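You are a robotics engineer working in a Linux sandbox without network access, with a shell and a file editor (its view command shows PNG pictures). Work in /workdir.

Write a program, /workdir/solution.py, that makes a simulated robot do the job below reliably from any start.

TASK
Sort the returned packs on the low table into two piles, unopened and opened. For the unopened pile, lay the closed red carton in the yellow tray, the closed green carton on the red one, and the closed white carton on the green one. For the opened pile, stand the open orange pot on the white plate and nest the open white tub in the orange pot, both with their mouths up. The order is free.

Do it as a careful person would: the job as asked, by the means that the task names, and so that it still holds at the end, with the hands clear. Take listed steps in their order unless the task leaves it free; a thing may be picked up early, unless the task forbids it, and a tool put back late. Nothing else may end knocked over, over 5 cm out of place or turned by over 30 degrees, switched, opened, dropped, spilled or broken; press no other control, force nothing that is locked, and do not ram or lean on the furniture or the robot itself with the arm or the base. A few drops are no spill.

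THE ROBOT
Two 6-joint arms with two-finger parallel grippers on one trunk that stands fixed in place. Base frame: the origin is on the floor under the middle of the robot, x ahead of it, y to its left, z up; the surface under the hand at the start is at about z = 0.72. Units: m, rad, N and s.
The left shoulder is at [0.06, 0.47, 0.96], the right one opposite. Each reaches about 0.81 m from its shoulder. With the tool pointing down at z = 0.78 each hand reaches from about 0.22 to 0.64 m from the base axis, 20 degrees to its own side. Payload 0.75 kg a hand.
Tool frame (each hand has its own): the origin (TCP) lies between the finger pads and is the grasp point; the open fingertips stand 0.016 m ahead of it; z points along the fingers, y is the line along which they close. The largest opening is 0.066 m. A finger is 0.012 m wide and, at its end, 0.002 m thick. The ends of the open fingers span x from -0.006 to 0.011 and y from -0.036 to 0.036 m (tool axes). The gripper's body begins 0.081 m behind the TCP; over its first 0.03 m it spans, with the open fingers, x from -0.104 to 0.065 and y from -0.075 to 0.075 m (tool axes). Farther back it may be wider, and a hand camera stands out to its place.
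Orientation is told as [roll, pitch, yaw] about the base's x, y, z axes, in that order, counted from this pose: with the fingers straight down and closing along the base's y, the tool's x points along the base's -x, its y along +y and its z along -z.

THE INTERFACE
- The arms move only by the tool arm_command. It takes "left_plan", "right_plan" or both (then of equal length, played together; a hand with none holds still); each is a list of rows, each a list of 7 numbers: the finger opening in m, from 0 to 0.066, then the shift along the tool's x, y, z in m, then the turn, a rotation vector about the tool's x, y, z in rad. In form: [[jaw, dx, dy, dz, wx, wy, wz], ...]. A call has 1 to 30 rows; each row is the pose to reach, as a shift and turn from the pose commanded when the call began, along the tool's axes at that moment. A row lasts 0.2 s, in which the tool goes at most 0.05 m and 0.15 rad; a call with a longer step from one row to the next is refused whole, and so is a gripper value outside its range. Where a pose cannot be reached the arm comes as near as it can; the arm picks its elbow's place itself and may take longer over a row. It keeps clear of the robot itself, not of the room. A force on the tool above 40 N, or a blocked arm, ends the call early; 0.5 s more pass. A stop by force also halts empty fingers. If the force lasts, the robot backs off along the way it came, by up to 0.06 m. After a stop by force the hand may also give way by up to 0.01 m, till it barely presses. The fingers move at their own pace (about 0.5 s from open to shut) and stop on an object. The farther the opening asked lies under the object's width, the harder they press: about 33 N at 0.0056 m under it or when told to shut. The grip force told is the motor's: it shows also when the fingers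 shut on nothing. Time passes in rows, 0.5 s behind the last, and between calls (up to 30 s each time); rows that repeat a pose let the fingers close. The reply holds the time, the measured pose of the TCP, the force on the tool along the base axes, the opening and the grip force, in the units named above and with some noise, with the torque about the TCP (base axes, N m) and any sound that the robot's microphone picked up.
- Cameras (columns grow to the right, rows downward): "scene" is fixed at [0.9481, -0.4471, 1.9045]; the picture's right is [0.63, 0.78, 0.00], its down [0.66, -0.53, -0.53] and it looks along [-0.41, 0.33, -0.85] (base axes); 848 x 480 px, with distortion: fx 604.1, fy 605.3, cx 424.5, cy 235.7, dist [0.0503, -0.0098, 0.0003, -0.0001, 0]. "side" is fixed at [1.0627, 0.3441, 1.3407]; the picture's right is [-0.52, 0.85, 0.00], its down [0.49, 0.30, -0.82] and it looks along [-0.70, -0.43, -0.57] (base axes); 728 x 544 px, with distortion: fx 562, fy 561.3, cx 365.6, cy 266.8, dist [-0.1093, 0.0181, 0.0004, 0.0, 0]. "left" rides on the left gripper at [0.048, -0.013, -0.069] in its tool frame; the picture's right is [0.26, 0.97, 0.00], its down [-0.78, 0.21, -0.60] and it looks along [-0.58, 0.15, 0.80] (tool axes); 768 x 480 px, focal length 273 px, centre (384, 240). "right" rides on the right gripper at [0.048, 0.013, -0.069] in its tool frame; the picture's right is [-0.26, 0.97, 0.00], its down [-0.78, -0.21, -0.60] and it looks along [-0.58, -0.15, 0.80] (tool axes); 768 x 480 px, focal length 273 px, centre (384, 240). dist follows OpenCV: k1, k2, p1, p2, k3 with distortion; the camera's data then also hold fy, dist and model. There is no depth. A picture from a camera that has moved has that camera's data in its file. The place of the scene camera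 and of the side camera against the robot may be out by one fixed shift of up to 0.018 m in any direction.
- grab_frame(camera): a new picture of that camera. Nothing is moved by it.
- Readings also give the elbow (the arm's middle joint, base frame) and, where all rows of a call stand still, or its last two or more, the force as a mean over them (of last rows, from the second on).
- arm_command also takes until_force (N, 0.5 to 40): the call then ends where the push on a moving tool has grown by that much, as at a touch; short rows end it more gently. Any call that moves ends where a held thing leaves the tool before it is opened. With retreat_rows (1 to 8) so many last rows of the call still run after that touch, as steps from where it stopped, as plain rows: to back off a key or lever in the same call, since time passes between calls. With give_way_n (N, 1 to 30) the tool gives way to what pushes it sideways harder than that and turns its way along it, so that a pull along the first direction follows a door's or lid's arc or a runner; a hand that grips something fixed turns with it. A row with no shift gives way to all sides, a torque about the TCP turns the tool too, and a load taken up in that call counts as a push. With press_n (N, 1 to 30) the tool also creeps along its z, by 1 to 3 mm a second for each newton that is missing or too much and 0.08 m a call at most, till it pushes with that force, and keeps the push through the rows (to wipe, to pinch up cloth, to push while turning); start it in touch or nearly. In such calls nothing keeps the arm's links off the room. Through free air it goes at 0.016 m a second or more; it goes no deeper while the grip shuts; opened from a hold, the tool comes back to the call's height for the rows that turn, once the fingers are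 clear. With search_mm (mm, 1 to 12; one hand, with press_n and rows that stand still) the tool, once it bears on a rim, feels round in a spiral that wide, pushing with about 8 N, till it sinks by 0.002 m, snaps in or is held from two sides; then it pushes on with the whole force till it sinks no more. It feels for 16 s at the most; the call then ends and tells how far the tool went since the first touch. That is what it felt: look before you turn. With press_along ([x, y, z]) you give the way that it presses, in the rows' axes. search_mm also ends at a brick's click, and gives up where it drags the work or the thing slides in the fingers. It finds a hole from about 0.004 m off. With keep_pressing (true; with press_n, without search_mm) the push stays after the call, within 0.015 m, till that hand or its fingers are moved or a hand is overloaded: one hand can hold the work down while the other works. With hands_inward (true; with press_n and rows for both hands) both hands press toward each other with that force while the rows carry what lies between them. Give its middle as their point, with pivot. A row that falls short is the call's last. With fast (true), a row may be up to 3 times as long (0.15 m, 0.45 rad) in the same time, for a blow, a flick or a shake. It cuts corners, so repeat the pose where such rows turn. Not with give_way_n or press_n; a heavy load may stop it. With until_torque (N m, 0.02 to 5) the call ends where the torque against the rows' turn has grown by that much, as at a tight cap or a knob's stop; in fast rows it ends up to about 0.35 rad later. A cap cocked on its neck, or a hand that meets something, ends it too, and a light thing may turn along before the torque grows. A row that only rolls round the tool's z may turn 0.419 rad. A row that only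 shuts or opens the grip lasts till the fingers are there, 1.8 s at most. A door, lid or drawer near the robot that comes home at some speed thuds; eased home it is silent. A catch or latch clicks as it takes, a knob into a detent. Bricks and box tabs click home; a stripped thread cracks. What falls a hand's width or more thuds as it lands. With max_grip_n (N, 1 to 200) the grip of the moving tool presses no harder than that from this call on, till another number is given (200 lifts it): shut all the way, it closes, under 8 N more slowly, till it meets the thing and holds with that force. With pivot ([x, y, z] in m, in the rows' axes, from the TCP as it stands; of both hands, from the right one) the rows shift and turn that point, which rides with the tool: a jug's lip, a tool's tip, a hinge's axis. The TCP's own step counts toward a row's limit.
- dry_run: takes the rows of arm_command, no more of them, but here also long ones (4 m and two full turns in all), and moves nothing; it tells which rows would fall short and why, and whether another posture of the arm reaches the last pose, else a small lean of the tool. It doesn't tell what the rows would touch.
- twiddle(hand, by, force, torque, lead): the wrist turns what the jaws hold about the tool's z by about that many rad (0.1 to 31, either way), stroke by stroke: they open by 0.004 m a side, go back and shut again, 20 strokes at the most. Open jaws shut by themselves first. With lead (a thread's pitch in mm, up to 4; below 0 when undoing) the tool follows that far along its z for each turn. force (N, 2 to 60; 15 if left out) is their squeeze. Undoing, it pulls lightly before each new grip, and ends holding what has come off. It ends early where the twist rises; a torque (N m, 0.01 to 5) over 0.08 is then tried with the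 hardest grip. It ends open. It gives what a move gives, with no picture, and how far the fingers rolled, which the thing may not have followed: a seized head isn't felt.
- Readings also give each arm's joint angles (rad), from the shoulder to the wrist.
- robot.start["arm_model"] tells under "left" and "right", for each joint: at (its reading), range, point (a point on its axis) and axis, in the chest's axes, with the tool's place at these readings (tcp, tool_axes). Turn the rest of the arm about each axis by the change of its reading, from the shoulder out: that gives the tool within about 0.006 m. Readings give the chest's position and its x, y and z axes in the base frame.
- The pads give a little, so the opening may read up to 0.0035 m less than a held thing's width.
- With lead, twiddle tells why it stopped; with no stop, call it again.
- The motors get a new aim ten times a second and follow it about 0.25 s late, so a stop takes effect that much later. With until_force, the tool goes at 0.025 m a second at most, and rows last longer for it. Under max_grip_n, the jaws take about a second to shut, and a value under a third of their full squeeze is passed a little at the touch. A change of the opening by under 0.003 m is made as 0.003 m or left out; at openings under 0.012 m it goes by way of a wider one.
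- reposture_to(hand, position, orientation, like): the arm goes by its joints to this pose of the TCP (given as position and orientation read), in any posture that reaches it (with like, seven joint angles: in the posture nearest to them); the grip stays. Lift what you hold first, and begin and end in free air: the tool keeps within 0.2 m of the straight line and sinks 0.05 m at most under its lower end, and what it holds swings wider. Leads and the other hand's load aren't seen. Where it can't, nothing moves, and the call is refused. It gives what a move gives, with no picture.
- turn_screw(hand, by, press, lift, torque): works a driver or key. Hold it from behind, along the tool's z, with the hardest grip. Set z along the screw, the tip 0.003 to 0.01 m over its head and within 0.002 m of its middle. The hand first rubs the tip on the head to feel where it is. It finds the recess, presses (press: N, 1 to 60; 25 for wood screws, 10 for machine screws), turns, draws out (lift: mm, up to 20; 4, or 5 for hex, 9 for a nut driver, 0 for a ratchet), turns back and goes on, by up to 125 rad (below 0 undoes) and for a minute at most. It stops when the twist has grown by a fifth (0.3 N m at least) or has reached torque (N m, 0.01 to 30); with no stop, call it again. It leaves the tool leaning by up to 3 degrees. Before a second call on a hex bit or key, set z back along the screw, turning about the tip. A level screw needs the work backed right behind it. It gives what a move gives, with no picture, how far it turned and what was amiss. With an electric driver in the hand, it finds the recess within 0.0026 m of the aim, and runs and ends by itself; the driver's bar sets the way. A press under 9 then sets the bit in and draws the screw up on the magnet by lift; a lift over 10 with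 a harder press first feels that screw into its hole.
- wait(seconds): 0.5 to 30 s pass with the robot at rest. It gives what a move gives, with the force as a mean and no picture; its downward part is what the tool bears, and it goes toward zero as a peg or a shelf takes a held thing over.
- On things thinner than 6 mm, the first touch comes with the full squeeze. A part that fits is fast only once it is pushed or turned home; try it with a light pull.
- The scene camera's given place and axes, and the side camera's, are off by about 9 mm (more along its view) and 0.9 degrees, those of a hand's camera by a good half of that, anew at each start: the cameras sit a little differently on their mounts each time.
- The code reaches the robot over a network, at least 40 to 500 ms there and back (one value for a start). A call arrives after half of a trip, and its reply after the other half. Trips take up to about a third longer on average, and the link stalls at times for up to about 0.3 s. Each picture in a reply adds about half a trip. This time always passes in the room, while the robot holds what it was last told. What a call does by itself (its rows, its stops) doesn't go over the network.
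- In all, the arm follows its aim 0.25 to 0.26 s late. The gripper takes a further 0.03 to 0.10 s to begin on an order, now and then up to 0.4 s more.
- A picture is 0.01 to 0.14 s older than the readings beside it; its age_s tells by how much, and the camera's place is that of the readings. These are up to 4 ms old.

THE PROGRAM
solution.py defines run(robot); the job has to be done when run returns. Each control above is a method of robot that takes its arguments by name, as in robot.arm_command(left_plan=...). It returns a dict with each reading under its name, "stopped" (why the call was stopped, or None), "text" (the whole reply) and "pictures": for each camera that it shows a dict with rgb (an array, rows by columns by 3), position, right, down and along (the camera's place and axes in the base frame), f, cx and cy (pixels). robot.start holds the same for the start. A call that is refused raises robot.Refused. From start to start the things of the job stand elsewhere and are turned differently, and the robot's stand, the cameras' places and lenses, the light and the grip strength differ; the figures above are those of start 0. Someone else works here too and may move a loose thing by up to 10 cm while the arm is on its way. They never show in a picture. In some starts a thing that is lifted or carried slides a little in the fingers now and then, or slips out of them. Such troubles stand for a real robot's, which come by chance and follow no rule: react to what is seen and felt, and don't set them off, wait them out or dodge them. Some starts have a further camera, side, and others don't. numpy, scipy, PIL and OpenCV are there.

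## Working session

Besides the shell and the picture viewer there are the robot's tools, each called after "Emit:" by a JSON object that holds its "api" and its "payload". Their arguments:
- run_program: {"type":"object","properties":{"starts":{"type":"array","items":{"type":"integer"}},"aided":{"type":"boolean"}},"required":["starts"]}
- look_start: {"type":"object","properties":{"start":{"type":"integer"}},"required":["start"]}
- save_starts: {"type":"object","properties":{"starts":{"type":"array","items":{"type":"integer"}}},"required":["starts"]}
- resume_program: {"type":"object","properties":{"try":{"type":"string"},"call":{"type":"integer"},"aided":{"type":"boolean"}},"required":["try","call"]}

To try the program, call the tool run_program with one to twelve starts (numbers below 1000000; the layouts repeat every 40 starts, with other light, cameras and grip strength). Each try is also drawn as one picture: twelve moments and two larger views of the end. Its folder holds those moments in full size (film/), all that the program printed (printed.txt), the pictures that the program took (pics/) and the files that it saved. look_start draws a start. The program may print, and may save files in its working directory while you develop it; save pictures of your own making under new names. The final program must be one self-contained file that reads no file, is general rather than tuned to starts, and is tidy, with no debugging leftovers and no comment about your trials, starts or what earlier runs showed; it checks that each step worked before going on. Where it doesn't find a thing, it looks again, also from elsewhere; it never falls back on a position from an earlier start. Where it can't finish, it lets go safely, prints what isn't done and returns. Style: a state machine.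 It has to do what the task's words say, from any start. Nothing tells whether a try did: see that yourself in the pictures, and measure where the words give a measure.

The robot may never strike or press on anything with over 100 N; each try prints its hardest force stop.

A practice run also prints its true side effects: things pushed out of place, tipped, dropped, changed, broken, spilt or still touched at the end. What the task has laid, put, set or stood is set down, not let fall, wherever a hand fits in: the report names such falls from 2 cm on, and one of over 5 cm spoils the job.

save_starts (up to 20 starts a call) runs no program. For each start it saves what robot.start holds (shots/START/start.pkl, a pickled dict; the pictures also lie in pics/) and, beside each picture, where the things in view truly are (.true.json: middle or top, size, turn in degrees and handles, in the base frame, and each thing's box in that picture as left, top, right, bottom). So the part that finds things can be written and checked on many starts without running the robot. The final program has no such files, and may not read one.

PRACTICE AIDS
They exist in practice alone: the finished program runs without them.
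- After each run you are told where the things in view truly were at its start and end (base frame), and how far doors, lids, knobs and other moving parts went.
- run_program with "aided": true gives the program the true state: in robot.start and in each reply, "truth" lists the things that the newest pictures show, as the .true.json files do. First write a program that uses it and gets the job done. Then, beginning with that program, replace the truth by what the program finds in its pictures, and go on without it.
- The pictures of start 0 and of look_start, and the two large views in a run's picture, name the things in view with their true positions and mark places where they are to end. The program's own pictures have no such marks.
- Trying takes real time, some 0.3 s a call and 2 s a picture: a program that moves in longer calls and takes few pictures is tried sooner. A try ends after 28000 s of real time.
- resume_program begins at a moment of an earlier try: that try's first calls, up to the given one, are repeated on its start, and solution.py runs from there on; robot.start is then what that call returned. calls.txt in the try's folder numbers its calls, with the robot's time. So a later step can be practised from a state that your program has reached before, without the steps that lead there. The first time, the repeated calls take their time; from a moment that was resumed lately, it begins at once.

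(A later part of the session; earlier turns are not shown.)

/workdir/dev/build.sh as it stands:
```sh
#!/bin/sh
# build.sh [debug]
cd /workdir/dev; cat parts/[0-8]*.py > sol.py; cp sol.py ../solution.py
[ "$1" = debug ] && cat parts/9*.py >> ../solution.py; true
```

```bash
cd /workdir/dev && cat parts/7_plan.py
```

```text
# ---------------------------------------------------------------------------------------------
# Planning: where to grip, where to set down, and the ways in between
# ---------------------------------------------------------------------------------------------

BEAM = Thing("beam", Box(0.4, 1.4, 0.83), upright(-0.022, 0.0, 0.0))
PINCH_DEPTH = {"pot": 0.021, "tub": 0.008}
SHALLOW = 0.006
HOVER = 0.085
SLANTS = (0.0, 0.45, -0.45, 0.9)
LIFT = 0.02
SHORT_OF_FLOOR = 0.012

# How far a load may slide down in the fingers, and how high over its seat it is brought in.
SLIDE = 0.02
DROP_IN = {None: 0.024, "plate": 0.046, "pot": 0.080, "tray": 0.076, "red": 0.046, "green": 0.032}

# What is asked of a way, from much to little: its clearance, how fast that grows from the ends, the
# strain, the number of poses tried, the toll on a load's height, and that the load goes round things.
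DEMANDS = ((0.022, 0.15, 0.7, 70, 12, True), (0.022, 0.15, 0.95, 70, 12, True), (0.018, 0.10, 0.95, 100, 3, True),
           (0.018, 0.10, 0.95, 100, 3, False), (0.013, 0.05, 1.0, 400, 0, False), (0.004, 0.0, 1.0, 400, 0, False))
TURNS = np.array([upright(0, 0, 0, yaw) for yaw in np.arange(24) * np.pi / 12])


def backed(poses, distance, slant=0.0):
    """Tool poses drawn back along the fingers, or at a slant toward the hand's camera."""
    return poses @ make_pose(distance * np.array([np.sin(slant), 0.0, -np.cos(slant)]))


def thickness(shape):
    """What lies between the fingers: a cup's wall or a carton's width."""
    return WALL if shape.is_round else shape.width


def release_gap(shape):
    return min(JAW_OPEN, thickness(shape) + (0.014 if shape.is_round else 0.009))


def load_balls(held):
    """Small balls over the held thing, in the tool's axes."""
    rings = [held.shape.foot, held.shape.top]
    if not held.shape.is_round:
        rings += [(ring + np.roll(ring, 1, 0)) / 2 for ring in rings]
    points = apply(held.pose, np.concatenate(rings))
    return np.c_[points, np.full(len(points), 0.001)]


def grips(thing, shallow=False):
    """The tool's poses in the thing's axes, and their prices."""
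    shape = thing.shape
    z = shape.height - (SHALLOW if shallow else PINCH_DEPTH.get(thing.name, min(0.4 * shape.height, 0.02)))
    if shape.is_round:
        flare = (shape.radius - shape.foot_radius) / shape.height
        middle = shape.foot_radius + flare * z - WALL / 2
        places = [(make_pose((0.0, side * middle, z), turn([-side * flare, 0.0, 0.0])), 0.0) for side in (-1, 1)]
    else:
        places = [(make_pose((share * shape.length, 0.0, z)), 14 * share ** 2)
                  for share in (0, -0.17, 0.17, -0.34, 0.34) if (0.5 - abs(share)) * shape.length > 0.01]
    found = [(place @ make_pose(rotation=turn([0.0, lean, 0.0]) @ TOOL_DOWN) @ make_pose(-GRIP_POINT),
              aside + 1.5 * lean ** 2)
             for (place, aside), lean in itertools.product(places, np.radians(range(-55, 56, 5)))]
    return map(np.array, zip(*found))


def swivelled(poses, rotations):
    """Tool poses turned about their grip points."""
    result = poses.copy()
    result[..., :3, :3] = rotations @ poses[..., :3, :3]
    result[..., :3, 3] += (poses[..., :3, :3] - result[..., :3, :3]) @ GRIP_POINT
    return result


def stances(thing):
    """Ways to vary a grip: turns of the thing into itself, rolls and yaws of the tool, and prices.

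    A carton keeps its roll in the fingers, but its yaw goes as they close.
    """
    if thing.shape.is_round:
        return TURNS, *np.zeros((3, len(TURNS)))
    skews = [(roll, 0.0) for roll in (0, -0.12, 0.12, -0.24, 0.24)]
    skews += itertools.product((-0.2, 0.0, 0.2), (-0.3, 0.3))
    return map(np.array, zip(*[(spin, roll, yaw, 4 * abs(roll) + 16 * roll ** 2 + 8 * abs(yaw))
                               for spin in TURNS[::12] for roll, yaw in skews]))


def openings(shape):
    """Finger openings for the approach, and their prices."""
    spare = (0.026, 0.016) if shape.is_round else (0.022, 0.010)
    return [(min(JAW_OPEN, thickness(shape) + extra), price) for extra, price in zip(spare, (0.0, 0.4))]


def seats(thing, base):
    """The poses that a thing may take on or in its base, and their prices."""
    local = lifted(TURNS, base.shape.seat)
    prices = (0.0 if thing.shape.is_round else 0.4) * np.abs(local[:, 1, 0])
    if base.name == "tray":
        places = (qmc.Halton(4, scramble=False).random(1500) - 0.5) * [0.11, 0.06, 2 * np.pi, 1]
        local = np.r_[local, [upright(x, y, base.shape.seat + SHORT_OF_FLOOR * (k > 0), yaw) for x, y, yaw, k in places]]
        local = local[base.shape.outside(apply(local, thing.shape.foot)).max(1) < -0.014]
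        prices = (10 * np.linalg.norm(local[:, :2, 3], axis=1) + 0.4 * np.abs(local[:, 0, 0] * local[:, 1, 0])
                  + 2.0 * (local[:, 2, 3] > base.shape.seat))
    return levelled(base.pose) @ local, prices


@dataclass
class Take:
    """A way to take a thing.  stance is the tool's pose in the thing's axes as the fingers close,
    and grip is that pose once they hold it."""
    price: float
    arm: Arm
    name: str
    stance: np.ndarray
    grip: np.ndarray
    jaw: float
    slant: float
    key: tuple


@dataclass
class Move:
    """Taking a thing and giving it the pose seat, on its base or, with none, on the table."""
    price: float
    take: Take
    base: str
    seat: np.ndarray


class Planner:
    def __init__(self, room):
        self.room = room
        self.random = np.random.default_rng(0)
        self.disregarded, self.shallow = None, False
        self.setbacks, self.relayed = Counter(), Counter()

    def obstacles(self):
        return self.room.standing(but=(self.disregarded,)) + self.room.drill + [BEAM]

    def clearance(self, arm, poses, gap, touched=(), load=None):
        """How much room the arm has at each pose.  Fingers and load may meet the touched things."""
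        centres, radii = arm.balls(poses, gap, load)
        meeting = np.arange(len(radii)) < 2 * len(FINGER_BALLS) + (0 if load is None else len(load))
        room = (centres[..., 2] - TABLE_Z - radii) * (1 + 4 * meeting if touched else 1)
        if load is not None:
            centres[:, :len(load), 2] -= SLIDE
        low, high = centres.min(0) - radii[:, None] - 0.04, centres.max(0) + radii[:, None] + 0.04
        for thing in self.obstacles():
            hull = apply(thing.pose, thing.shape.hull)
            near = ((low < hull.max(0)) & (high > hull.min(0))).all(1) & ~(meeting & (thing.name in touched))
            pad = radii[near] + (0.004 if thing.name == "drill" else 0.0)
            room[:, near] = np.minimum(room[:, near], thing.distance(centres[:, near]) - pad)
        if load is not None:
            room[:, :len(load)] *= 1.4
        return room.min(1)

    def effort(self, arm, stations, gap, touched, lenient=False):
        """The price of each of some short motions, given as arrays of poses along them."""
        most, least = (1.1, -0.004) if lenient else (1.0, 0.001)
        strain, room = np.zeros(len(stations[0])), np.ones(len(stations[0]))
        for poses in stations:
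            strain[strain < most] = np.maximum(strain[strain < most], arm.strain(poses[strain < most]))
        for poses in stations:
            possible = (strain < most) & (room > least)
            if possible.any():
                room[possible] = np.minimum(room[possible], self.clearance(arm, poses[possible], gap, touched))
        twist = arm.kinematics.solve(stations[0])[0][:, [3, 5]]
        prices = (1.6 * strain ** 4 + 1.5 * ramp(strain, 0.78, 1.0) + 4 * np.maximum(1 - room / 0.028, 0) ** 3
                  + twist ** 2 @ [0.08, 0.04])
        return np.where((strain < most) & (room > least), prices, np.inf)

    def lift_for(self, thing):
        return max(LIFT, self.room.headroom(thing))

    def picking(self, arm, name, tools, jaw, slant=0.0, lift=LIFT):
        way = [backed(tools, distance, slant) for distance in (HOVER, 0.055, 0.028)]
        prices = self.effort(arm, [tools, lifted(tools, lift)] + way, jaw, (name,))
        rise = 0.058 if SHAPES[name].is_round else 0.04
        return np.where(way[0][:, 2, 3] - tools[:, 2, 3] > rise, prices + abs(slant), np.inf)

    def placing(self, arm, thing, base, tools, lenient=False):
        touched = (thing.name,) if base in (None, "tray") else (thing.name, base)
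        prices, steep = np.full(len(tools), np.inf), -tools[:, 2, 2] > 0.48
        tools = tools[steep]
        way = [backed(tools, 0.035), backed(tools, HOVER), lifted(tools, DROP_IN[base])]
        prices[steep] = (self.effort(arm, [tools] + way, release_gap(thing.shape), touched, lenient)
                         + 2 * ramp(-tools[:, 2, 2], 0.68, 0.48))
        return prices

    def vacant(self, thing, poses, but, margin):
        """Which of the poses the thing can be lowered into without meeting another."""
        outline = load_balls(thing.at(np.eye(4)))[:, :3]
        points = np.r_[outline, outline * [0.5, 0.5, 1], outline + [0, 0, 0.12]]
        points = apply(poses, points)
        free = np.ones(len(poses), bool)
        for other in self.obstacles():
            if other.name not in but:
                free &= other.distance(points).min(1) > margin
        return free

    def free_seats(self, thing, base):
        poses, prices = seats(thing, self.room.things[base])
        pile = next(pile for pile in PILES if base in pile)
        keep = np.isfinite(prices) & self.vacant(thing, poses, pile[:pile.index(base) + 2], 0.005)
        return poses[keep], prices[keep]

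    def free_spots(self, thing, margin=0.035):
        """Poses on the open table, among the places where things are known to have stood."""
        border = cv2.convexHull(np.array(self.room.ground, np.float32))
        tray = self.room.things.get("tray")
        places = [upright(x, y, TABLE_Z) for x, y in grid(*WORKSPACE, 0.04)
                  if cv2.pointPolygonTest(border, (x, y), True) > thing.shape.radius / 2]
        poses = (np.array(places)[:, None] @ TURNS[::2]).reshape(-1, 4, 4)
        if tray:
            poses = poses[tray.shape.outside(apply(inverse(tray.pose), poses[:, :3, 3])) > 0]
        return poses[self.vacant(thing, poses, (thing.name,), margin)]

    def turned_spots(self, thing):
        """Poses on the open table in which a tipped carton is a quarter turn nearer to upright, and prices."""
        poses = []
        for angle in (-np.pi / 2, np.pi / 2):
            pose = make_pose(rotation=turn([0.0, angle, 0.0]))
            turned = lying(thing.name, thing.at(pose).middle)
            if turned.turns_to_upright < thing.turns_to_upright:
                poses.append(self.free_spots(turned) @ inverse(turned.pose) @ pose)
        poses = np.concatenate(poses)
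        far = np.min([np.linalg.norm(poses[:, :2, 3] - arm.kinematics.shoulder[:2], axis=1)
                      for arm in self.room.arms.values()], axis=0)
        return poses, 3 * np.linalg.norm(poses[:, :2, 3] - thing.pose[:2, 3], axis=1) + ramp(far, 0.48, 0.62)

    def aims(self, thing, base):
        """What a thing is to be set on next, the poses that it may take there, and their prices."""
        return (None, *self.turned_spots(thing)) if thing.turns_to_upright else (base, *self.free_seats(thing, base))

    def takes(self, name):
        """The best way for each hand to get each grip on the thing, the cheapest first."""
        thing = self.room.things[name]
        if any(self.room.rests_on(other.name, name) for other in self.room.standing(but=(self.disregarded,))):
            return []
        (tools, prices), (turns, rolls, yaws, extras) = grips(thing, self.shallow), stances(thing)
        holds = swivelled(turns @ tools[:, None], about(0, rolls))
        holds[..., 2, 3] += 0.01 * np.abs(rolls)
        local = swivelled(holds, about(2, yaws))
        poses, lift = (thing.stand @ local).reshape(-1, 4, 4), self.lift_for(thing)
        needed = min(thickness(thing.shape) + 0.009, JAW_OPEN - 0.001) + 0.03 * np.abs(yaws)
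        ways, found = list(itertools.product(openings(thing.shape), SLANTS)), []
        for arm in self.room.arms.values():
            totals = np.array([self.picking(arm, name, poses, jaw, slant, lift).reshape(len(tools), -1)
                               + np.where(jaw > needed, narrow + extras, np.inf) for (jaw, narrow), slant in ways])
            for k in np.flatnonzero(np.isfinite(totals).any((0, 2))):
                way, j = np.unravel_index(totals[:, k].argmin(), totals[:, k].shape)
                ((jaw, _), slant), key = ways[way], (name, arm.hand, k)
                price = totals[way, k, j] + prices[k] + self.setbacks[key]
                found.append(Take(price, arm, name, local[k, j], holds[k, j], jaw, slant, key))
        return sorted(found, key=lambda take: take.price)

    def moves(self, name, base, poses, prices):
        """The ways to bring a thing to one of the poses, the best first."""
        thing, found = self.room.things[name], []
        for take in self.takes(name) if len(poses) else ():
            if len(found) > 8 and take.price + prices.min() > sorted(move.price for move in found)[8]:
                break
            totals = take.price + prices + self.placing(take.arm, thing, base, poses @ take.grip)
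            if np.isfinite(totals.min()):
                found.append(Move(totals.min(), take, base, poses[totals.argmin()]))
        return sorted(found, key=lambda move: move.price)

    def direct(self, name, base):
        return self.moves(name, *self.aims(self.room.things[name], base))

    def relays(self, name, base):
        """The ways to set a thing on the table where a hand can take it on to its next place."""
        thing = self.room.things[name]
        spots, (base, poses, prices) = self.free_spots(thing), self.aims(thing, base)
        if not len(spots) or not len(poses):
            return []
        onward, jaw = np.full(len(spots), np.inf), openings(thing.shape)[0][0]
        for arm in self.room.arms.values():
            ends = [(price + (prices + self.placing(arm, thing, base, poses @ tool)).min(), tool)
                    for tool, price in zip(*grips(thing))]
            for rest, tool in sorted(ends, key=lambda end: end[0])[:5]:
                if np.isfinite(rest):
                    onward = np.minimum(onward, rest + self.picking(arm, name, spots @ tool, jaw))
        best = np.argsort(onward)[:min(200, np.isfinite(onward).sum())]
        turns = TURNS[:1] if thing.turns_to_upright else TURNS[::12]
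        return self.moves(name, None, np.concatenate([spots[best] @ spin for spin in turns]),
                          np.tile(onward[best], len(turns)) + 1.0 + self.relayed[name])

    def clearings(self, name, base):
        """The ways to move aside a thing that keeps another from being taken or set down."""
        found = []
        for other in self.room.standing(but=("tray", "plate", name, base)):
            self.disregarded = other.name
            helps = self.direct(name, base) or self.relays(name, base)
            self.disregarded = None
            if helps:
                spots = self.free_spots(other)
                near = np.linalg.norm(spots[:, :2, 3] - self.room.things[name].pose[:2, 3], axis=1)
                found += self.moves(other.name, None, spots, helps[0].price + 1.0 + 3 * ramp(near, 0.22, 0.1))
        return sorted(found, key=lambda move: move.price)

    def options(self, name, base):
        """The moves that bring a thing onto its base or nearer to that end, the best first."""
        found = self.direct(name, base)
        for fallback, good_enough in ((self.relays, 3.5), (self.clearings, 4.5)):
            if not found or found[0].price > good_enough:
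                found = sorted(found + fallback(name, base), key=lambda move: move.price)
        return found

    def routable(self, move):
        take = move.take
        thing = self.room.things[take.name]
        tool = thing.stand @ take.stance
        if not self.route(take.arm, take.arm.pose, backed(tool, HOVER, take.slant), take.jaw):
            return False
        self.disregarded = take.name
        way = self.route(take.arm, lifted(tool, self.lift_for(thing)), lifted(move.seat @ take.grip, DROP_IN[move.base]),
                         thickness(thing.shape), load_balls(thing.at(inverse(take.grip))))
        self.disregarded = None
        return way is not None

    def seats_for_held(self, base):
        """The best few poses for the held thing on its base or, with none, on the table nearby."""
        arm, held = self.room.holder, self.room.held
        poses, prices = self.free_seats(held, base) if base else (self.free_spots(held, 0.02), 0.0)
        if not len(poses):
            return []
        tools = poses @ inverse(held.pose)
        swing = np.abs(arm.kinematics.solve(tools)[0] - arm.kinematics.joints(arm.pose)).sum(1)
        totals = prices + (0.02 if base else 0.5) * swing + self.placing(arm, held, base, tools, lenient=True)
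        return [poses[k] for k in np.argsort(totals)[:3] if np.isfinite(totals[k])]

    def way_out(self, arm, name):
        """The end of the freest straight way on which the open fingers can leave a thing."""
        def price(slant):
            poses = line(arm.pose, backed(arm.pose, HOVER, slant), 6)
            tight = ramp(self.clearance(arm, poses, arm.gap, (name,)), 0.02, -0.01)
            flat = ramp(poses[-1, 2, 3] - arm.pose[2, 3], 0.055, 0.03)
            return (tight ** 2).sum() + 0.3 * abs(slant) + flat + 2 * ramp(arm.strain(poses).max(), 0.95, 1.1)

        return backed(arm.pose, HOVER, min(SLANTS, key=price))

    def resting_pose(self, arm):
        """A pose high by the shoulder that looks over the table and hides little of it."""
        places = grid(*WORKSPACE * [1, 0.6], 0.06)
        places, side = np.c_[places, np.full(len(places), TABLE_Z)], SIDE[arm.hand]
        choices = []
        for bearing, price in ((-0.3, 0.0), (-0.8, 0.05), (0.25, 0.05)):
            place = arm.kinematics.shoulder + [0.29 * np.cos(bearing), 0.29 * side * np.sin(bearing), 0.16]
            heading = np.arctan2(-place[1], 0.52 - place[0])
            pose = make_pose(place, turn([0.0, 0.0, heading]) @ turn([0.0, -0.35, 0.0]) @ TOOL_DOWN)
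            centres, radii = arm.balls(pose[None], JAW_OPEN)
            hidden = [behind(np.c_[centres[0], radii], places, camera[:3, 3]).mean()
                      for camera in self.room.cameras.values()]
            choices.append((price + np.mean(hidden), pose))
        return min(choices, key=lambda choice: choice[0])[1]

    def route(self, arm, start, goal, gap, load=None):
        """Poses between which the arm can go straight, from start to goal, or None."""
        other = next(each for each in self.room.arms.values() if each is not arm).bulk

        def room_at(poses):
            centres, radii = arm.balls(poses, gap, load)
            between = np.linalg.norm(centres[:, :, None] - other[:, :3], axis=-1) - other[:, 3] - radii[:, None]
            return np.minimum(self.clearance(arm, poses, gap, load=load), between.min((1, 2)))

        ends = np.array([start, goal])
        end_room, end_strain = room_at(ends), arm.strain(ends)

        def over(poses, thing):
            return thing.shape.outside(apply(inverse(thing.pose) @ poses, load[:, :3])).min(1) < 0.01

        def passable(poses):
            gone = np.linalg.norm(poses[:, None, :3, 3] - ends[:, :3, 3], axis=-1)
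            needed = np.minimum(wide, (end_room - 0.003 + widening * gone).min(1))
            limit = np.maximum(easy, (end_strain + 0.05 - 0.6 * gone).max(1))
            free = (arm.strain(poses) < limit) & (room_at(poses) > needed)
            for thing in bystanders if round_them else ():
                free &= ~over(poses, thing)
            return free

        low, bystanders = None, []
        if load is not None:
            low = start[2, 3] - apply(start, load[:, :3])[:, 2].min() + TABLE_Z + LIFT
            bystanders = [thing for thing in self.room.standing(but=(self.disregarded,)) if not over(ends, thing).any()]
        for wide, widening, easy, count, weight, round_them in DEMANDS:
            levels = (low, goal[2, 3] + 0.006) if low and weight else ()
            vias = self.vias(start, goal, count, levels)
            nodes = np.r_[ends, vias[passable(vias)][:130]]
            tolls = weight * np.abs(nodes[:, 2, 3] - low) if low else np.zeros(len(nodes))
            path = shortest_path(nodes, tolls, lambda a, b: passable(
                line(a, b, steps_between(a, b, 0.012, 0.08))).all())
            if path:
                return path
        return None

    def vias(self, start, goal, count, levels):
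        """Poses through which a way might lead, also at some given heights; all lean as an end does."""
        poses = [lifted(end, height) for end in (start, goal) for height in (0.02, 0.045, 0.07, 0.1, 0.14, 0.2)]
        poses += [backed(end, distance, slant) for end in (start, goal) for distance in (0.04, 0.08)
                  for slant in SLANTS]
        for _ in range(count):
            share = self.random.uniform()
            x, y, z = (1 - share) * start[:3, 3] + share * goal[:3, 3] + self.random.normal(0, [0.07, 0.07, 0])
            spin = turn([0.0, 0.0, self.random.normal(0, 0.9)])
            axes = spin @ (start if self.random.uniform() > share else goal)[:3, :3]
            poses += [make_pose((x, y, height), axes) for height in (z + 0.3 * self.random.uniform() ** 2, *levels)]
        return np.array(poses)


def shortest_path(nodes, tolls, passable):
    """The cheapest passable way from the first node to the second; the tolls make steps dearer."""
    places, axes = nodes[:, :3, 3], nodes[:, :3, :3].reshape(-1, 9)
    costs = (np.linalg.norm(places[:, None] - places, axis=-1) + 0.02
             + 0.04 * np.linalg.norm(axes[:, None] - axes, axis=-1)) * (1 + tolls[:, None] + tolls)
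    checked = set()
    for _ in range(250):
        before = dijkstra(costs, indices=0, return_predecessors=True)[1]
        path = [1]
        while path[-1] > 0:
            path.append(before[path[-1]])
        if path[-1] < 0:
            return None
        for a, b in set(zip(path, path[1:])) - checked:
            if not passable(nodes[a], nodes[b]):
                costs[a, b] = costs[b, a] = 0
                break
            checked.add((a, b))
        else:
            return [nodes[k] for k in path[-2::-1]]
    return None
```

```bash
cd /workdir/dev && cat parts/8_job.py parts/9_debug.py
```

```text
# ---------------------------------------------------------------------------------------------
# The job
# ---------------------------------------------------------------------------------------------

SQUEEZE = {"red": 24, "green": 24, "white": 24, "pot": 30, "tub": 30}
MOST_TROUBLES = 24
MOST_MOVES = 24
MOST_CARRIES = 5


class State(Enum):
    SURVEY = auto()
    REVIEW = auto()
    SEARCH = auto()
    CHOOSE = auto()
    APPROACH = auto()
    GRASP = auto()
    LIFT = auto()
    CARRY = auto()
    ALIGN = auto()
    SET_DOWN = auto()
    RELEASE = auto()
    RECOVER = auto()
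    FINISH = auto()
    DONE = auto()


class Job:
    """The state machine.  Each state is the method of its name, and returns the next state."""

    def __init__(self, robot):
        self.robot = robot
        self.arms = {hand: Arm(robot, hand) for hand in HANDS}
        self.room = Map(robot, self.arms)
        self.planner = Planner(self.room)
        self.move = self.arm = self.offset = self.way_out = None
        self.fallen = set()
        self.troubles = self.moves = self.searches = self.carries = 0

    def run(self):
        state = State.SURVEY
        while state is not State.DONE:
            try:
                state = getattr(self, state.name.lower())()
            except (Trouble, self.robot.Refused) as trouble:
                print(f"{state.name}: {trouble}")
                self.troubles += 1
                state = State.RECOVER if self.troubles < MOST_TROUBLES else State.FINISH

    # --- Looking -----------------------------------------------------------------------------

    def survey(self):
        """Raise the hands, find where their cameras sit, and find the things and the drill."""
        for arm in self.arms.values():
            wide = arm.picture()
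            arm.follow(lifted(arm.pose, max(0.02, 1.12 - arm.pose[2, 3])), 0.03)
            arm.set_jaw(0.03)
            arm.mount = calibrate_mount([(wide, JAW_OPEN), (arm.picture(), arm.gap)], arm.mount)
            arm.set_jaw(JAW_OPEN)
        first, *other_fixed = self.room.cameras
        for camera in (first, *HANDS, *other_fixed):
            self.room.scan(camera, afresh=camera != first)
        self.room.find_drill(list(self.room.views.values()))
        return State.REVIEW

    def review(self):
        """With both arms out of the way, check the whole table."""
        for arm in self.arms.values():
            self.rest(arm)
        self.room.review()
        self.room.find_drill(list(self.room.views.values()))
        return State.SEARCH if self.room.missing() and self.searches < 4 else State.CHOOSE

    def search(self):
        """Look for what is missing from several places over the table."""
        self.searches += 1
        lost = [self.room.lost[name].pose[:2, 3] for name in self.room.missing() if name in self.room.lost]
        for x, y in [place - [0.1, 0.0] for place in lost] + [(0.42, 0.0), (0.32, 0.2), (0.32, -0.2), (0.5, 0.25), (0.5, -0.25)]:
            arm = self.arms["left" if y > 0 else "right"]
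            poses = np.array([make_pose((np.clip(x, 0.27, 0.55), y, z), TOOL_DOWN) for z in (0.92, 0.98, 1.04, 1.1)])
            poses = poses[(arm.strain(poses) < 1) & (self.planner.clearance(arm, poses, JAW_OPEN) > 0.04)]
            if len(poses) and self.room.missing():
                self.rest(self.other(arm))
                self.travel(arm, self.way_to(arm, poses[0]))
                self.room.review()
        return State.REVIEW

    def confirm(self, name):
        """Look at a thing with the working hand's camera and, if need be, with the others.

        Returns the support that the working hand's camera gave it.
        """
        reports = []
        for camera in (self.arm.hand, *self.room.cameras, self.other(self.arm).hand):
            reports.append(self.room.look(camera).get(name, (0.0, 0.0)))
            if verdict(reports):
                break
        if verdict(reports) is False:
            self.room.lose(name)
            raise Trouble(f"the {LABELS[name]} isn't where it was")
        return reports[0][0]

    # --- Deciding ----------------------------------------------------------------------------

    def is_done(self, name, base):
        if not self.room.rests_on(name, base):
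            return False
        thing, under = self.room.things[name], self.room.things[base]
        if thing.leans or thing.turns_to_upright or name in self.fallen:
            return False
        if base == "tray":
            return under.shape.outside(apply(inverse(under.pose) @ thing.pose, thing.shape.foot)).max() < 0
        return apart(thing.pose, under.pose) < (0.022 if base == "plate" else 0.014)

    def left_to_do(self):
        """For each pile, the pairs of thing and base from the first that isn't in place."""
        return [list(itertools.dropwhile(lambda pair: self.is_done(*pair), zip(pile[1:], pile))) for pile in PILES]

    def best_move(self):
        """The next move: on the pile of the opened packs first, unless the other is much easier."""
        options = []
        for steps in self.left_to_do():
            if steps and set(steps[0]) <= set(self.room.things) and not (options and options[0].price < 3):
                options = sorted(options + self.planner.options(*steps[0]), key=lambda move: move.price)
        return next(filter(self.planner.routable, options[:10]), None)

    def choose(self):
        """Pick a move, with a shallow grip if need be.  What fell into its place is set down anew if it can be."""
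        self.moves += 1
        for self.planner.shallow in (False, True) if self.moves <= MOST_MOVES else ():
            self.move = self.best_move()
            if self.move:
                self.arm, self.carries = self.move.take.arm, 0
                return State.APPROACH
        fallen, self.fallen = self.fallen, set()
        return State.CHOOSE if fallen else State.FINISH

    # --- Taking a thing ----------------------------------------------------------------------

    def grasp_pose(self, back=0.0):
        take = self.move.take
        return backed(self.room.things[take.name].stand @ take.stance, back, take.slant)

    def aim_at_grasp(self, back, within):
        """Look and correct until the tool stands where it should, back metres before the grasp."""
        take = self.move.take
        for _ in range(4):
            if self.confirm(take.name) < 0.25 and back:
                if self.room.regain(self.arm.hand).get(take.name, (0.0, 0.0))[0] < 0.25:
                    raise Trouble(f"the hand's camera doesn't see the {LABELS[take.name]}")
            off = difference(self.grasp_pose(back), self.arm.pose)
            spare = (take.jaw - thickness(self.room.things[take.name].shape)) / 2 - 0.001
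            between = back == HOVER or abs(off[:3] @ self.arm.pose[:3, 1]) < spare
            if between and np.linalg.norm(off[:3]) < within and np.linalg.norm(off[3:]) < 12 * within:
                return
            if np.linalg.norm(off[:3]) > 0.025 or np.linalg.norm(off[3:]) > 0.3:
                break
            self.arm.settle(self.grasp_pose(back), min(within, spare) / 2)
        raise Trouble(f"the hand didn't line up with the {LABELS[take.name]}")

    def approach(self):
        arm = self.arm
        arm.set_jaw(self.move.take.jaw)
        self.travel(arm, self.way_to(arm, self.grasp_pose(HOVER)), lambda: self.room.look(arm.hand))
        self.way_out = arm.pose
        self.aim_at_grasp(HOVER, 0.008)
        arm.settle(self.grasp_pose(0.04), 0.003)
        self.aim_at_grasp(0.04, 0.004)
        return State.GRASP

    def grasp(self):
        take, arm = self.move.take, self.arm
        pose = self.grasp_pose()
        if arm.feel_to(pose, unit(difference(pose, self.grasp_pose(HOVER))[:3])) > 0.005:
            raise Trouble(f"the fingers met something before the {LABELS[take.name]}")
        self.aim_at_grasp(0.0, 0.003)
        arm.set_jaw(0.0, SQUEEZE[take.name])
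        self.room.take(take.name, arm)
        self.room.held.pose = inverse(take.grip) @ take.stance @ self.room.held.pose
        if not self.fingers_hold():
            raise Trouble(f"the fingers missed the {LABELS[take.name]}")
        return State.LIFT

    def fingers_hold(self):
        shape = self.room.held.shape
        return 0.0015 < self.arm.gap < 0.012 if shape.is_round else -0.006 < self.arm.gap - shape.width < 0.009

    def check_fingers(self):
        if not self.fingers_hold():
            raise Trouble(f"the {LABELS[self.room.held.name]} has slipped out")

    def check_hold(self):
        """Make sure that the thing is in the fingers, and measure how it sits there."""
        self.check_fingers()
        self.room.refit_held()

    def lift(self):
        """Raise the thing a little.  If it has slid to the fingertips, put it back to take it anew."""
        room, self.way_out = self.room, None
        stood = room.carried.stand
        self.arm.rise_to(lifted(self.arm.pose, LIFT), 0.012)
        self.check_hold()
        if apply(inverse(room.held.pose), GRIP_POINT)[2] < room.held.shape.height:
            return State.CARRY
        self.move.base, self.move.seat, self.offset, self.way_out = None, stood, stood, self.arm.pose
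        return State.SET_DOWN

    # --- Setting it down ---------------------------------------------------------------------

    def place_pose(self, height=0.0):
        """The tool's pose that puts the held thing so high over its seat."""
        base = levelled(self.room.things[self.move.base].pose) if self.move.base else np.eye(4)
        return lifted(base @ self.offset @ inverse(self.room.held.pose), height)

    def places(self):
        """Bases and seats for the held thing: as planned or, if that fails again and again, the table."""
        move = self.move
        if self.carries <= MOST_CARRIES and move.base is None:
            yield None, move.seat
        elif self.carries <= MOST_CARRIES and move.base in self.room.things:
            yield from ((move.base, seat) for seat in self.planner.seats_for_held(move.base))
        self.planner.setbacks[move.take.key] += 1
        yield from ((None, seat) for seat in self.planner.seats_for_held(None))

    def carry(self):
        move, room, arm = self.move, self.room, self.arm
        self.carries += 1
        if room.headroom(room.carried) > 0.006:
            arm.rise_to(lifted(arm.pose, room.headroom(room.carried)), 0.012)
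        if move.base in room.things:
            self.confirm(move.base)
        for move.base, move.seat in self.places():
            self.offset = inverse(levelled(room.things[move.base].pose)) @ move.seat if move.base else move.seat
            way = self.way_to(arm, self.place_pose(DROP_IN[move.base]))
            if way:
                self.travel(arm, way, self.check_course)
                return State.ALIGN
        return State.FINISH

    def check_course(self):
        """Make sure that the load and its base are still as they were when the way was planned."""
        held = self.room.held
        before = apply(held.pose, held.shape.hull)
        self.check_hold()
        if np.linalg.norm(apply(held.pose, held.shape.hull) - before, axis=1).max() > 0.012:
            raise Trouble(f"the {LABELS[held.name]} has slid in the fingers")
        if self.move.base:
            self.confirm(self.move.base)

    def align(self):
        """Bring the held thing right over its seat, as the hand's camera and the others see it."""
        base = self.move.base
        for _ in range(4):
            self.check_hold()
            if base:
                self.confirm(base)
            above = self.place_pose(DROP_IN[base])
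            off = difference(above, self.arm.pose)
            if np.linalg.norm(off[:2]) < 0.005 and -0.015 < off[2] < 0.01 and np.linalg.norm(off[3:]) < 0.05:
                self.way_out = self.arm.pose
                return State.SET_DOWN
            if np.linalg.norm(off[:2]) > 0.03:
                break
            self.arm.follow(lifted(above, np.clip(-off[2], -0.004, 0.008)))
        raise Trouble(f"the {LABELS[self.room.held.name]} didn't line up with its place")

    def set_down(self):
        """Lower the thing until it bears, and make sure that it is its seat that it bears on."""
        room = self.room
        short = self.arm.feel_to(self.place_pose(-0.003), DOWN, 0.004)
        if short > 0.006 or not self.fingers_hold():
            self.check_hold()
            short = self.arm.pose[2, 3] - self.place_pose()[2, 3]
        if short > 0.010:
            raise Trouble(f"the {LABELS[room.held.name]} met something {short:.3f} m over its place")
        return State.RELEASE

    def release(self):
        arm, room = self.arm, self.room
        name = room.held.name
        arm.set_jaw(release_gap(room.held.shape), arm.squeeze)
        room.let_go()
        self.fallen.discard(name)
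        self.planner.relayed[name] += 0.6 * (self.move.base is None)
        self.way_out = self.planner.way_out(arm, name)
        arm.settle(line(arm.pose, self.way_out, 8)[0], 0.004)
        arm.follow(self.way_out)
        self.way_out = None
        arm.set_jaw(JAW_OPEN)
        self.confirm(name)
        return State.REVIEW

    # --- When things go wrong, and the end ---------------------------------------------------

    def recover(self):
        """Get clear of what was touched; go on with a thing that is still held, or look afresh."""
        arm, room = self.arm, self.room
        if self.move:
            self.planner.setbacks[self.move.take.key] += 0.5
        if room.held and not self.fingers_hold():
            name, height = room.held.name, room.carried.bottom
            room.let_go()
            if height - room.things[name].bottom > 0.015:
                self.fallen.add(name)
            room.lose(name)
            arm.set_jaw(self.move.take.jaw)
            if self.way_out is None:
                self.way_out = self.planner.way_out(arm, name)
        way_out, self.way_out = self.way_out, None
        if way_out is not None:
            arm.follow(way_out)
        if not room.held:
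            return State.REVIEW
        room.review()
        return State.CARRY

    def finish(self):
        """Put down what is held, clear the hands, and tell what isn't done."""
        steps = [self.put_down] * bool(self.room.held) + [lambda arm=arm: self.rest(arm) for arm in self.arms.values()]
        for step in steps:
            try:
                step()
            except (Trouble, self.robot.Refused) as trouble:
                print(f"FINISH: {trouble}")
        undone = [f"{LABELS[name]} on the {LABELS[base]}" for steps in self.left_to_do() for name, base in steps]
        print("Not done: " + "; ".join(undone) if undone else "Both piles stand.")
        return State.DONE

    def put_down(self):
        """Lower the held thing where it is until it bears on something, and let go."""
        arm, held = self.arm, self.room.held
        arm.feel_to(lifted(arm.pose, TABLE_Z - 0.003 - self.room.carried.bottom), DOWN)
        arm.set_jaw(release_gap(held.shape))
        self.room.let_go()
        arm.follow(self.planner.way_out(arm, held.name))

    # --- Getting about -----------------------------------------------------------------------

    def other(self, arm):
        return next(each for each in self.arms.values() if each is not arm)

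    def rest(self, arm):
        pose = self.planner.resting_pose(arm)
        if np.linalg.norm(difference(pose, arm.pose)[:3]) > 0.05:
            self.travel(arm, self.way_to(arm, pose))
        if arm.jaw < JAW_OPEN:
            arm.set_jaw(JAW_OPEN)

    def way_to(self, arm, goal):
        load = load_balls(self.room.held) if self.room.holder is arm else None
        return self.planner.route(arm, arm.pose, goal, arm.gap, load)

    def travel(self, arm, way, check=None):
        """Follow a way, with a stop for the check before its last stretch."""
        if way is None:
            raise Trouble(f"the {arm.hand} arm has no free way")
        pace = 0.02 if self.room.holder is arm else 0.03
        for pose in way:
            left = np.linalg.norm(pose[:3, 3] - arm.pose[:3, 3])
            if check and pose is way[-1]:
                if left > 0.11:
                    arm.rise_to(nudged(pose, difference(arm.pose, pose) * 0.09 / left), pace)
                check()
            arm.rise_to(pose, pace)
            if self.room.holder is arm:
                self.check_fingers()


def run(robot):
    Job(robot).run()


# ======================= debug hooks =======================
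import os, time, pickle, traceback
np.set_printoptions(precision=1, suppress=True, linewidth=200)
_N = {'staples box': 'red', 'panel pins box': 'green', 'bandage box': 'white', 'screw pot': 'pot', 'screw tub': 'tub', 'side plate': 'plate', 'tees tray': 'tray', 'screw gun': 'gun'}
_D = dict(n=0, calls=0, truth={}, clock=0, t0=time.time(), moves=[], raw=[])
def _log(*a):
    with open('log.txt', 'a') as f: print(f"[{_D['calls']:3d} {_D['clock']:.0f}s]", *a, file=f)
def _md(d): return np.r_[d[:3] * 1e3, np.degrees(d[3:])]
class _Robot:
    def __init__(s, r): s.r, s.start, s.Refused = r, r.start, r.Refused
    def __getattr__(s, k):
        def call(**kw):
            rep = getattr(s.r, k)(**kw); _D['calls'] += 1; _D['clock'] = rep.get('clock', _D['clock']); _D['last'] = rep
            if k == 'grab_frame':
                _D['truth'] = {_N[t['name']]: t for t in rep.get('truth', []) if t['name'] in _N and 'centre' in t}
            if rep.get('stopped') or 'heard' in rep.get('text', '') or 'sound' in rep.get('text', ''): _log('REPLY', [l for l in rep['text'].split('\n') if 'ft_force' in l or 'heard' in l or 'sound' in l or '_position' in l])
            return rep
        return call
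def _wrap(cls, name, after):
    old = getattr(cls, name)
    def new(self, *a, **k):
        r = old(self, *a, **k); after(self, r, *a, **k); return r
    setattr(cls, name, new)
def _after_match(m, seen, camera, view, starts=()):
    _D['n'] += 1; things = m.placed(); out = []
    for t in things:
        if t.name not in seen: continue
        s = f"{t.name[:3]}{'*' if m.held and m.held.name == t.name else ''} {seen[t.name][0]:.2f}/{seen[t.name][1]:.1f}"
        tr = _D['truth'].get(t.name)
        if tr and 'centre' in tr: s += str(((apply(t.pose, [0, 0, t.shape.height / 2]) - tr['centre']) * 1e3).round().astype(int)).replace(' ', ',').replace(',,', ',').replace('[,', '[')
        out.append(s)
    _log(f"  #{_D['n']} {camera}:", ' '.join(out))
    im = (255 * (view.rgb[:, :, ::-1] / 255) ** 0.8).astype(np.uint8).copy()
    for t in things:
        o = outline_of(view, t, things + m.drill)
        for u, kd in zip(o.pixels, o.kinds): cv2.circle(im, tuple((u * 16).astype(int)), 20, [(255, 0, 255), (255, 255, 0), (255, 0, 0)][kd], -1, cv2.LINE_AA, 4)
    cv2.putText(im, f"#{_D['n']} {_D.get('state')} {camera}", (5, 20), 0, 0.7, (0, 255, 255), 2)
    cv2.imwrite(f"dbg_{_D['n']:03d}.jpg", im, [1, 80])
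_wrap(Map, 'match', _after_match)
def _after_send(arm, r, aims):
    _D['moves'].append((_D['calls'], _D.get('state'), arm.hand, len(aims), arm.aim.copy(), arm.reading.copy(), arm.pose, arm.gap, _D['last'].get(arm.hand + '_ft_force'), _D['last'].get(arm.hand + '_finger_force')))
_wrap(Arm, 'send', _after_send)
_wrap(Arm, 'settle', lambda arm, r, *a, **k: _log('  settle off %.1f' % (1e3 * np.linalg.norm(difference(a[0], arm.pose)[:3]))))
_wrap(Arm, 'rise_to', lambda arm, r, pose, *a, **k: _log('  via', pose[:3, 3] * 1e3, 'off', _md(difference(arm.pose, pose))[:3]) if _D['job'].room.held else 0)
_wrap(Arm, 'feel_to', lambda arm, r, pose, *a, **k: _log(f'  feel short {r * 1e3:.1f} left', _md(difference(pose, arm.pose))))
_wrap(Arm, 'set_jaw', lambda arm, r, jaw, *a: _log(f'  jaw {jaw:.3f} gap {arm.gap:.4f}'))
_wrap(Map, 'refit_held', lambda m, r: _log(f'  held {r:.2f} gap {m.holder.gap:.4f} vs plan', _md(difference(inverse(m.held.pose), _D['job'].move.take.grip)), 'tilt %.1f' % np.degrees(tilt_of(m.holder.pose @ m.held.pose))))
_wrap(Map, 'find_drill', lambda m, r, v: _log('  drill', None if m.drill_pose is None else (m.drill_pose[:2, 3] * 1e3, round(np.degrees(yaw_of(m.drill_pose))))))
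_wrap(Map, 'lose', lambda m, r, n: _log('  LOSE', n))
_search = search
def search(views, thing, others, z, area=WORKSPACE, lean=0.01, tumbled=False):
    t = time.time(); r = _search(views, thing, others, z, area, lean, tumbled)
    if len(views) > 1: _log(f'  find {thing.name} z{z:.3f} tumbled {tumbled} {time.time() - t:.0f}s', r and f'{r[0]:.2f} {r[1].middle[:3, 3] * 1e3} h{r[1].shape.height} tilt {np.degrees(tilt_of(r[1].pose)):.0f}')
    return r
_find_again = Map.find_again
def _fa(m, name, views):
    pk = lambda t: (t.name, t.pose, t.axes, t.shape.height, t.middle)
    pickle.dump((name, [dict(vars(v), layers={}, rgb=v.rgb.astype(np.uint8)) for v in views], [pk(t) for t in m.placed()], m.drill_pose, pk(m.lost[name]), _D['truth'].get(name)), open(f"lost_{_D['calls']}_{name}.pkl", 'wb'))
    _find_again(m, name, views)
Map.find_again = _fa
_wrap(Map, 'put', lambda m, r, t, d: t.name in CARTONS and (t.leans or t.turns_to_upright) and _log('  PUT', t.name, 'top', t.middle[:3, 2], 'turns', t.turns_to_upright))
def _state(name):
    old = getattr(Job, name)
    def new(self):
        _D['state'] = name; _D['job'] = self
        _log(name.upper(), f"(real {time.time() - _D['t0']:.0f})", *([] if not self.arm else ['err', _md(difference(self.arm.pose, self.arm.reading))]))
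        try: r = old(self)
        except Exception as e:
            _log('TROUBLE', repr(e)); raise
        if name == 'choose' and self.move:
            k = self.move.take
            _log(f"  MOVE {k.name}->{self.move.base} {k.arm.hand} lean {np.degrees(np.arccos(-k.grip[2, 2])):.0f} skew {np.degrees(np.linalg.norm(difference(k.stance, k.grip)[3:]) + abs(k.grip[2, 1]) * (k.name not in 'pot tub')):.0f} at", apply(k.grip, GRIP_POINT) * 1e3, f"turns {self.room.things[k.name].turns_to_upright} votes {self.room.votes.get(k.name, 0):.2f} jaw {k.jaw:.3f} slant {k.slant} price {k.price:.1f}/{self.move.price:.1f}")
        return r
    setattr(Job, name, new)
for _s in State:
    if _s is not State.DONE: _state(_s.name.lower())
# forced drops: start -> (state, thing, shift in the thing's axes, turn in the thing's axes)
_FORCE = {207: ('align', 'green', (0, .033, 0), (0, 0, 0)), 210: ('carry', 'pot', (0, 0, .015), (0, 0, 0)), 211: ('align', 'tub', (0.0, 0, 0), (0, 0, 0)),
          212: ('align', 'red', (0, 0, 0), (0, 0, 0)), 213: ('align', 'green', (.05, 0, 0), (0, 0, 0)), 214: ('align', 'white', (0, .022, 0), (0, 0, 0)),
          216: ('align', 'pot', (0, 0, 0), (0, 0, 0)), 218: ('align', 'white', (.043, 0, 0), (0, 0, 0)), 221: ('align', 'red', (0.07, 0, 0), (0, 0, 0))}.get(int(os.getcwd().split('start')[-1]) if 'start' in os.getcwd() else -1)
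if _FORCE:
    _old = getattr(Job, _FORCE[0])
    def _forced(self):
        if self.room.held.name != _FORCE[1] or _D.get('forced'): return _old(self)
        _D['forced'] = 1; arm = self.arm; A = self.room.carried.pose[:3, :3]
        up = shifted(arm.pose, A @ _FORCE[2])
        goals = [swivelled(up, turn(A @ np.array(_FORCE[3]) * k)) for k in (1, -1)]
        goal = min(goals, key=lambda g: arm.strain(g[None])[0] - 30 * min(self.planner.clearance(arm, g[None], arm.gap)[0], .03))
        arm.follow(up); arm.follow(goal); arm.set_jaw(release_gap(self.room.held.shape) + .004); arm.follow(lifted(up, .03)); arm.set_jaw(0.0); _log('FORCED DROP')
        return _old(self) if 0 else self.check_hold()
    setattr(Job, _FORCE[0], _forced)
def run(robot):
    try: Job(_Robot(robot)).run()
    except Exception:
        _log(traceback.format_exc()); print(traceback.format_exc()[-600:])
    T = _D['job'].room.things
    _log('END', *[f"{n}/{b} {apply(inverse(T[b].pose), T[n].pose[:3, 3]) * 1e3}" for p in PILES for n, b in zip(p[1:], p) if n in T and b in T])
    pickle.dump(_D['moves'], open('moves.pkl', 'wb'))
```

```bash
cd /workdir/dev && cp -r parts parts_015 && ./build.sh && awk 'length>110 {print FILENAME":"FNR": "length}' parts/[0-8]*.py | wc -l; awk 'length>115 {print FILENAME":"FNR": "$0}' parts/[0-8]*.py; cat ed.py; cat t8.py
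python - <<'E'
import ast,re,collections
src=open('/workdir/solution.py').read()
t=ast.parse(src)
names=collections.Counter(re.findall(r'[A-Za-z_][A-Za-z_0-9]*',src))
for n in ast.walk(t):
    if isinstance(n,(ast.FunctionDef,ast.ClassDef)) and names[n.name]<2: print('def',n.name)
    if isinstance(n,ast.Name) and isinstance(n.ctx,ast.Store) and names[n.id]<2: print('var',n.id)
    if isinstance(n,ast.alias) and names[(n.asname or n.name).split('.')[-1]]<2: print('imp',n.name)
    if isinstance(n,ast.Attribute) and isinstance(n.ctx,ast.Store) and names[n.attr]<2: print('attr',n.attr)
for f in ast.walk(t):
    if isinstance(f,ast.FunctionDef):
        st={n.id for n in ast.walk(f) if isinstance(n,ast.Name) and isinstance(n.ctx,ast.Store)}|{a.arg for a in f.args.args}
        ld={n.id for n in ast.walk(f) if isinstance(n,ast.Name) and isinstance(n.ctx,ast.Load)}
        u=st-ld-{'_','self'}
        if u: print(f.name,u)
E
```

```text
30
parts/2_view.py:19:                     [[23, 28, -41], [25, 28, -52], [22, 28, -62], [22, 0, -62], [24, 0, -45], [-25, 0, -62]]) / 1000],
parts/6_map.py:179:             self.loosen(name, CREEP if name in self.things else GRIPPED * (0.5 if camera == self.holder.hand else 0.02))
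parts/6_map.py:249:         for levels, tumbled in itertools.product((near, [(TABLE_Z, WORKSPACE)]), (False, True)[:1 + (name in CARTONS)]):
parts/7_plan.py:97:         local = np.r_[local, [upright(x, y, base.shape.seat + SHORT_OF_FLOOR * (k > 0), yaw) for x, y, yaw, k in places]]
parts/7_plan.py:230:         return (None, *self.turned_spots(thing)) if thing.turns_to_upright else (base, *self.free_seats(thing, base))
parts/7_plan.py:314:         way = self.route(take.arm, lifted(tool, self.lift_for(thing)), lifted(move.seat @ take.grip, DROP_IN[move.base]),
parts/7_plan.py:382:             bystanders = [thing for thing in self.room.standing(but=(self.disregarded,)) if not over(ends, thing).any()]
parts/7_plan.py:404:             poses += [make_pose((x, y, height), axes) for height in (z + 0.3 * self.random.uniform() ** 2, *levels)]
parts/8_job.py:78:         for x, y in [place - [0.1, 0.0] for place in lost] + [(0.42, 0.0), (0.32, 0.2), (0.32, -0.2), (0.5, 0.25), (0.5, -0.25)]:
parts/8_job.py:80:             poses = np.array([make_pose((np.clip(x, 0.27, 0.55), y, z), TOOL_DOWN) for z in (0.92, 0.98, 1.04, 1.1)])
parts/8_job.py:319:         steps = [self.put_down] * bool(self.room.held) + [lambda arm=arm: self.rest(arm) for arm in self.arms.values()]
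def sub(p,a,b,n=1):
    p='/workdir/dev/'+p; s=open(p).read(); assert s.count(a)>=1,(p,a); open(p,'w').write(s.replace(a,b,n))
def between(p,a,b,new):
    p='/workdir/dev/'+p; s=open(p).read(); i=s.index(a); j=s.index(b,i); open(p,'w').write(s[:i]+new+s[j:])
# offline planner test on true layouts
from dbg import *
import time
class Fake:
    def __init__(s,st): s.start=st
    def grab_frame(s,camera): return {'pictures':s.start['pictures']}
def setup(s,rng=None):
    st,th=load(s); P=tposes(th); rb=Fake(st); arms={h:Arm(rb,h) for h in HANDS}; m=Map(rb,arms)
    for t in P.values(): m.put(t,LOOSE)
    m.drill=drill_parts(upright(*th['gun']['xy'],.72,np.radians(th['gun']['yaw'])))
    for h in HANDS: arms[h].reading=make_pose((.29,SIDE[h]*.44,1.12),turn([0,0,-SIDE[h]*.7])@TOOL_DOWN)
    return m,Planner(m)
def sim(m,pl):
    out=''
    for pile in PILES:
        for base,name in zip(pile,pile[1:]):
            for k in range(3):
                t=time.time(); mv=pl.options(name,base); x=None
                for c in mv[:10]:
                    if pl.routable(c): x=c; break
                    out+='!'
                if x is None: out+=f' {name}:FAIL({len(mv)})'; return out
                k=x.take; th=m.things[k.name]
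                lean=np.degrees(np.arccos(-k.grip[2,2])); roll=0 if th.shape.is_round else np.degrees(abs(k.grip[2,1])); off=0 if th.shape.is_round else abs(apply(k.grip,GRIP_POINT)[0])*1e3
                out+=f" {k.name[:3]}{'' if x.base else '>T'}:{k.arm.hand[0]}{lean:.0f}"+(f'r{roll:.0f}' if roll>1 else '')+(f'o{off:.0f}' if off>1 else '')+('s' if k.slant else '')+f"/{x.price:.1f}"+(f'({time.time()-t:.0f}s)' if time.time()-t>9 else '')
                tool=levelled(th.pose)@k.stance; pl.disregarded=k.name; a=lifted(tool,LIFT)
                w=pl.route(k.arm,a,lifted(x.seat@k.grip,DROP_IN[x.base]),thickness(th.shape),load_balls(th.at(inverse(k.grip)))); pl.disregarded=None
                if 0: out+='['+' '.join('%.0f@%.0f'%(apart(p,q)*100,((q@inverse(k.grip))[2,3]-.72)*100) for p,q in zip([a]+w,w))+']'
                m.put(th.at(x.seat),SET_DOWN)
                if x.base: break
    return out
if __name__=='__main__':
    for s in eval(sys.argv[1]):
        print(s,sim(*setup(s)),flush=True)
def survey
def choose
def carry
def align
def set_down
def release
def recover
def finish
```

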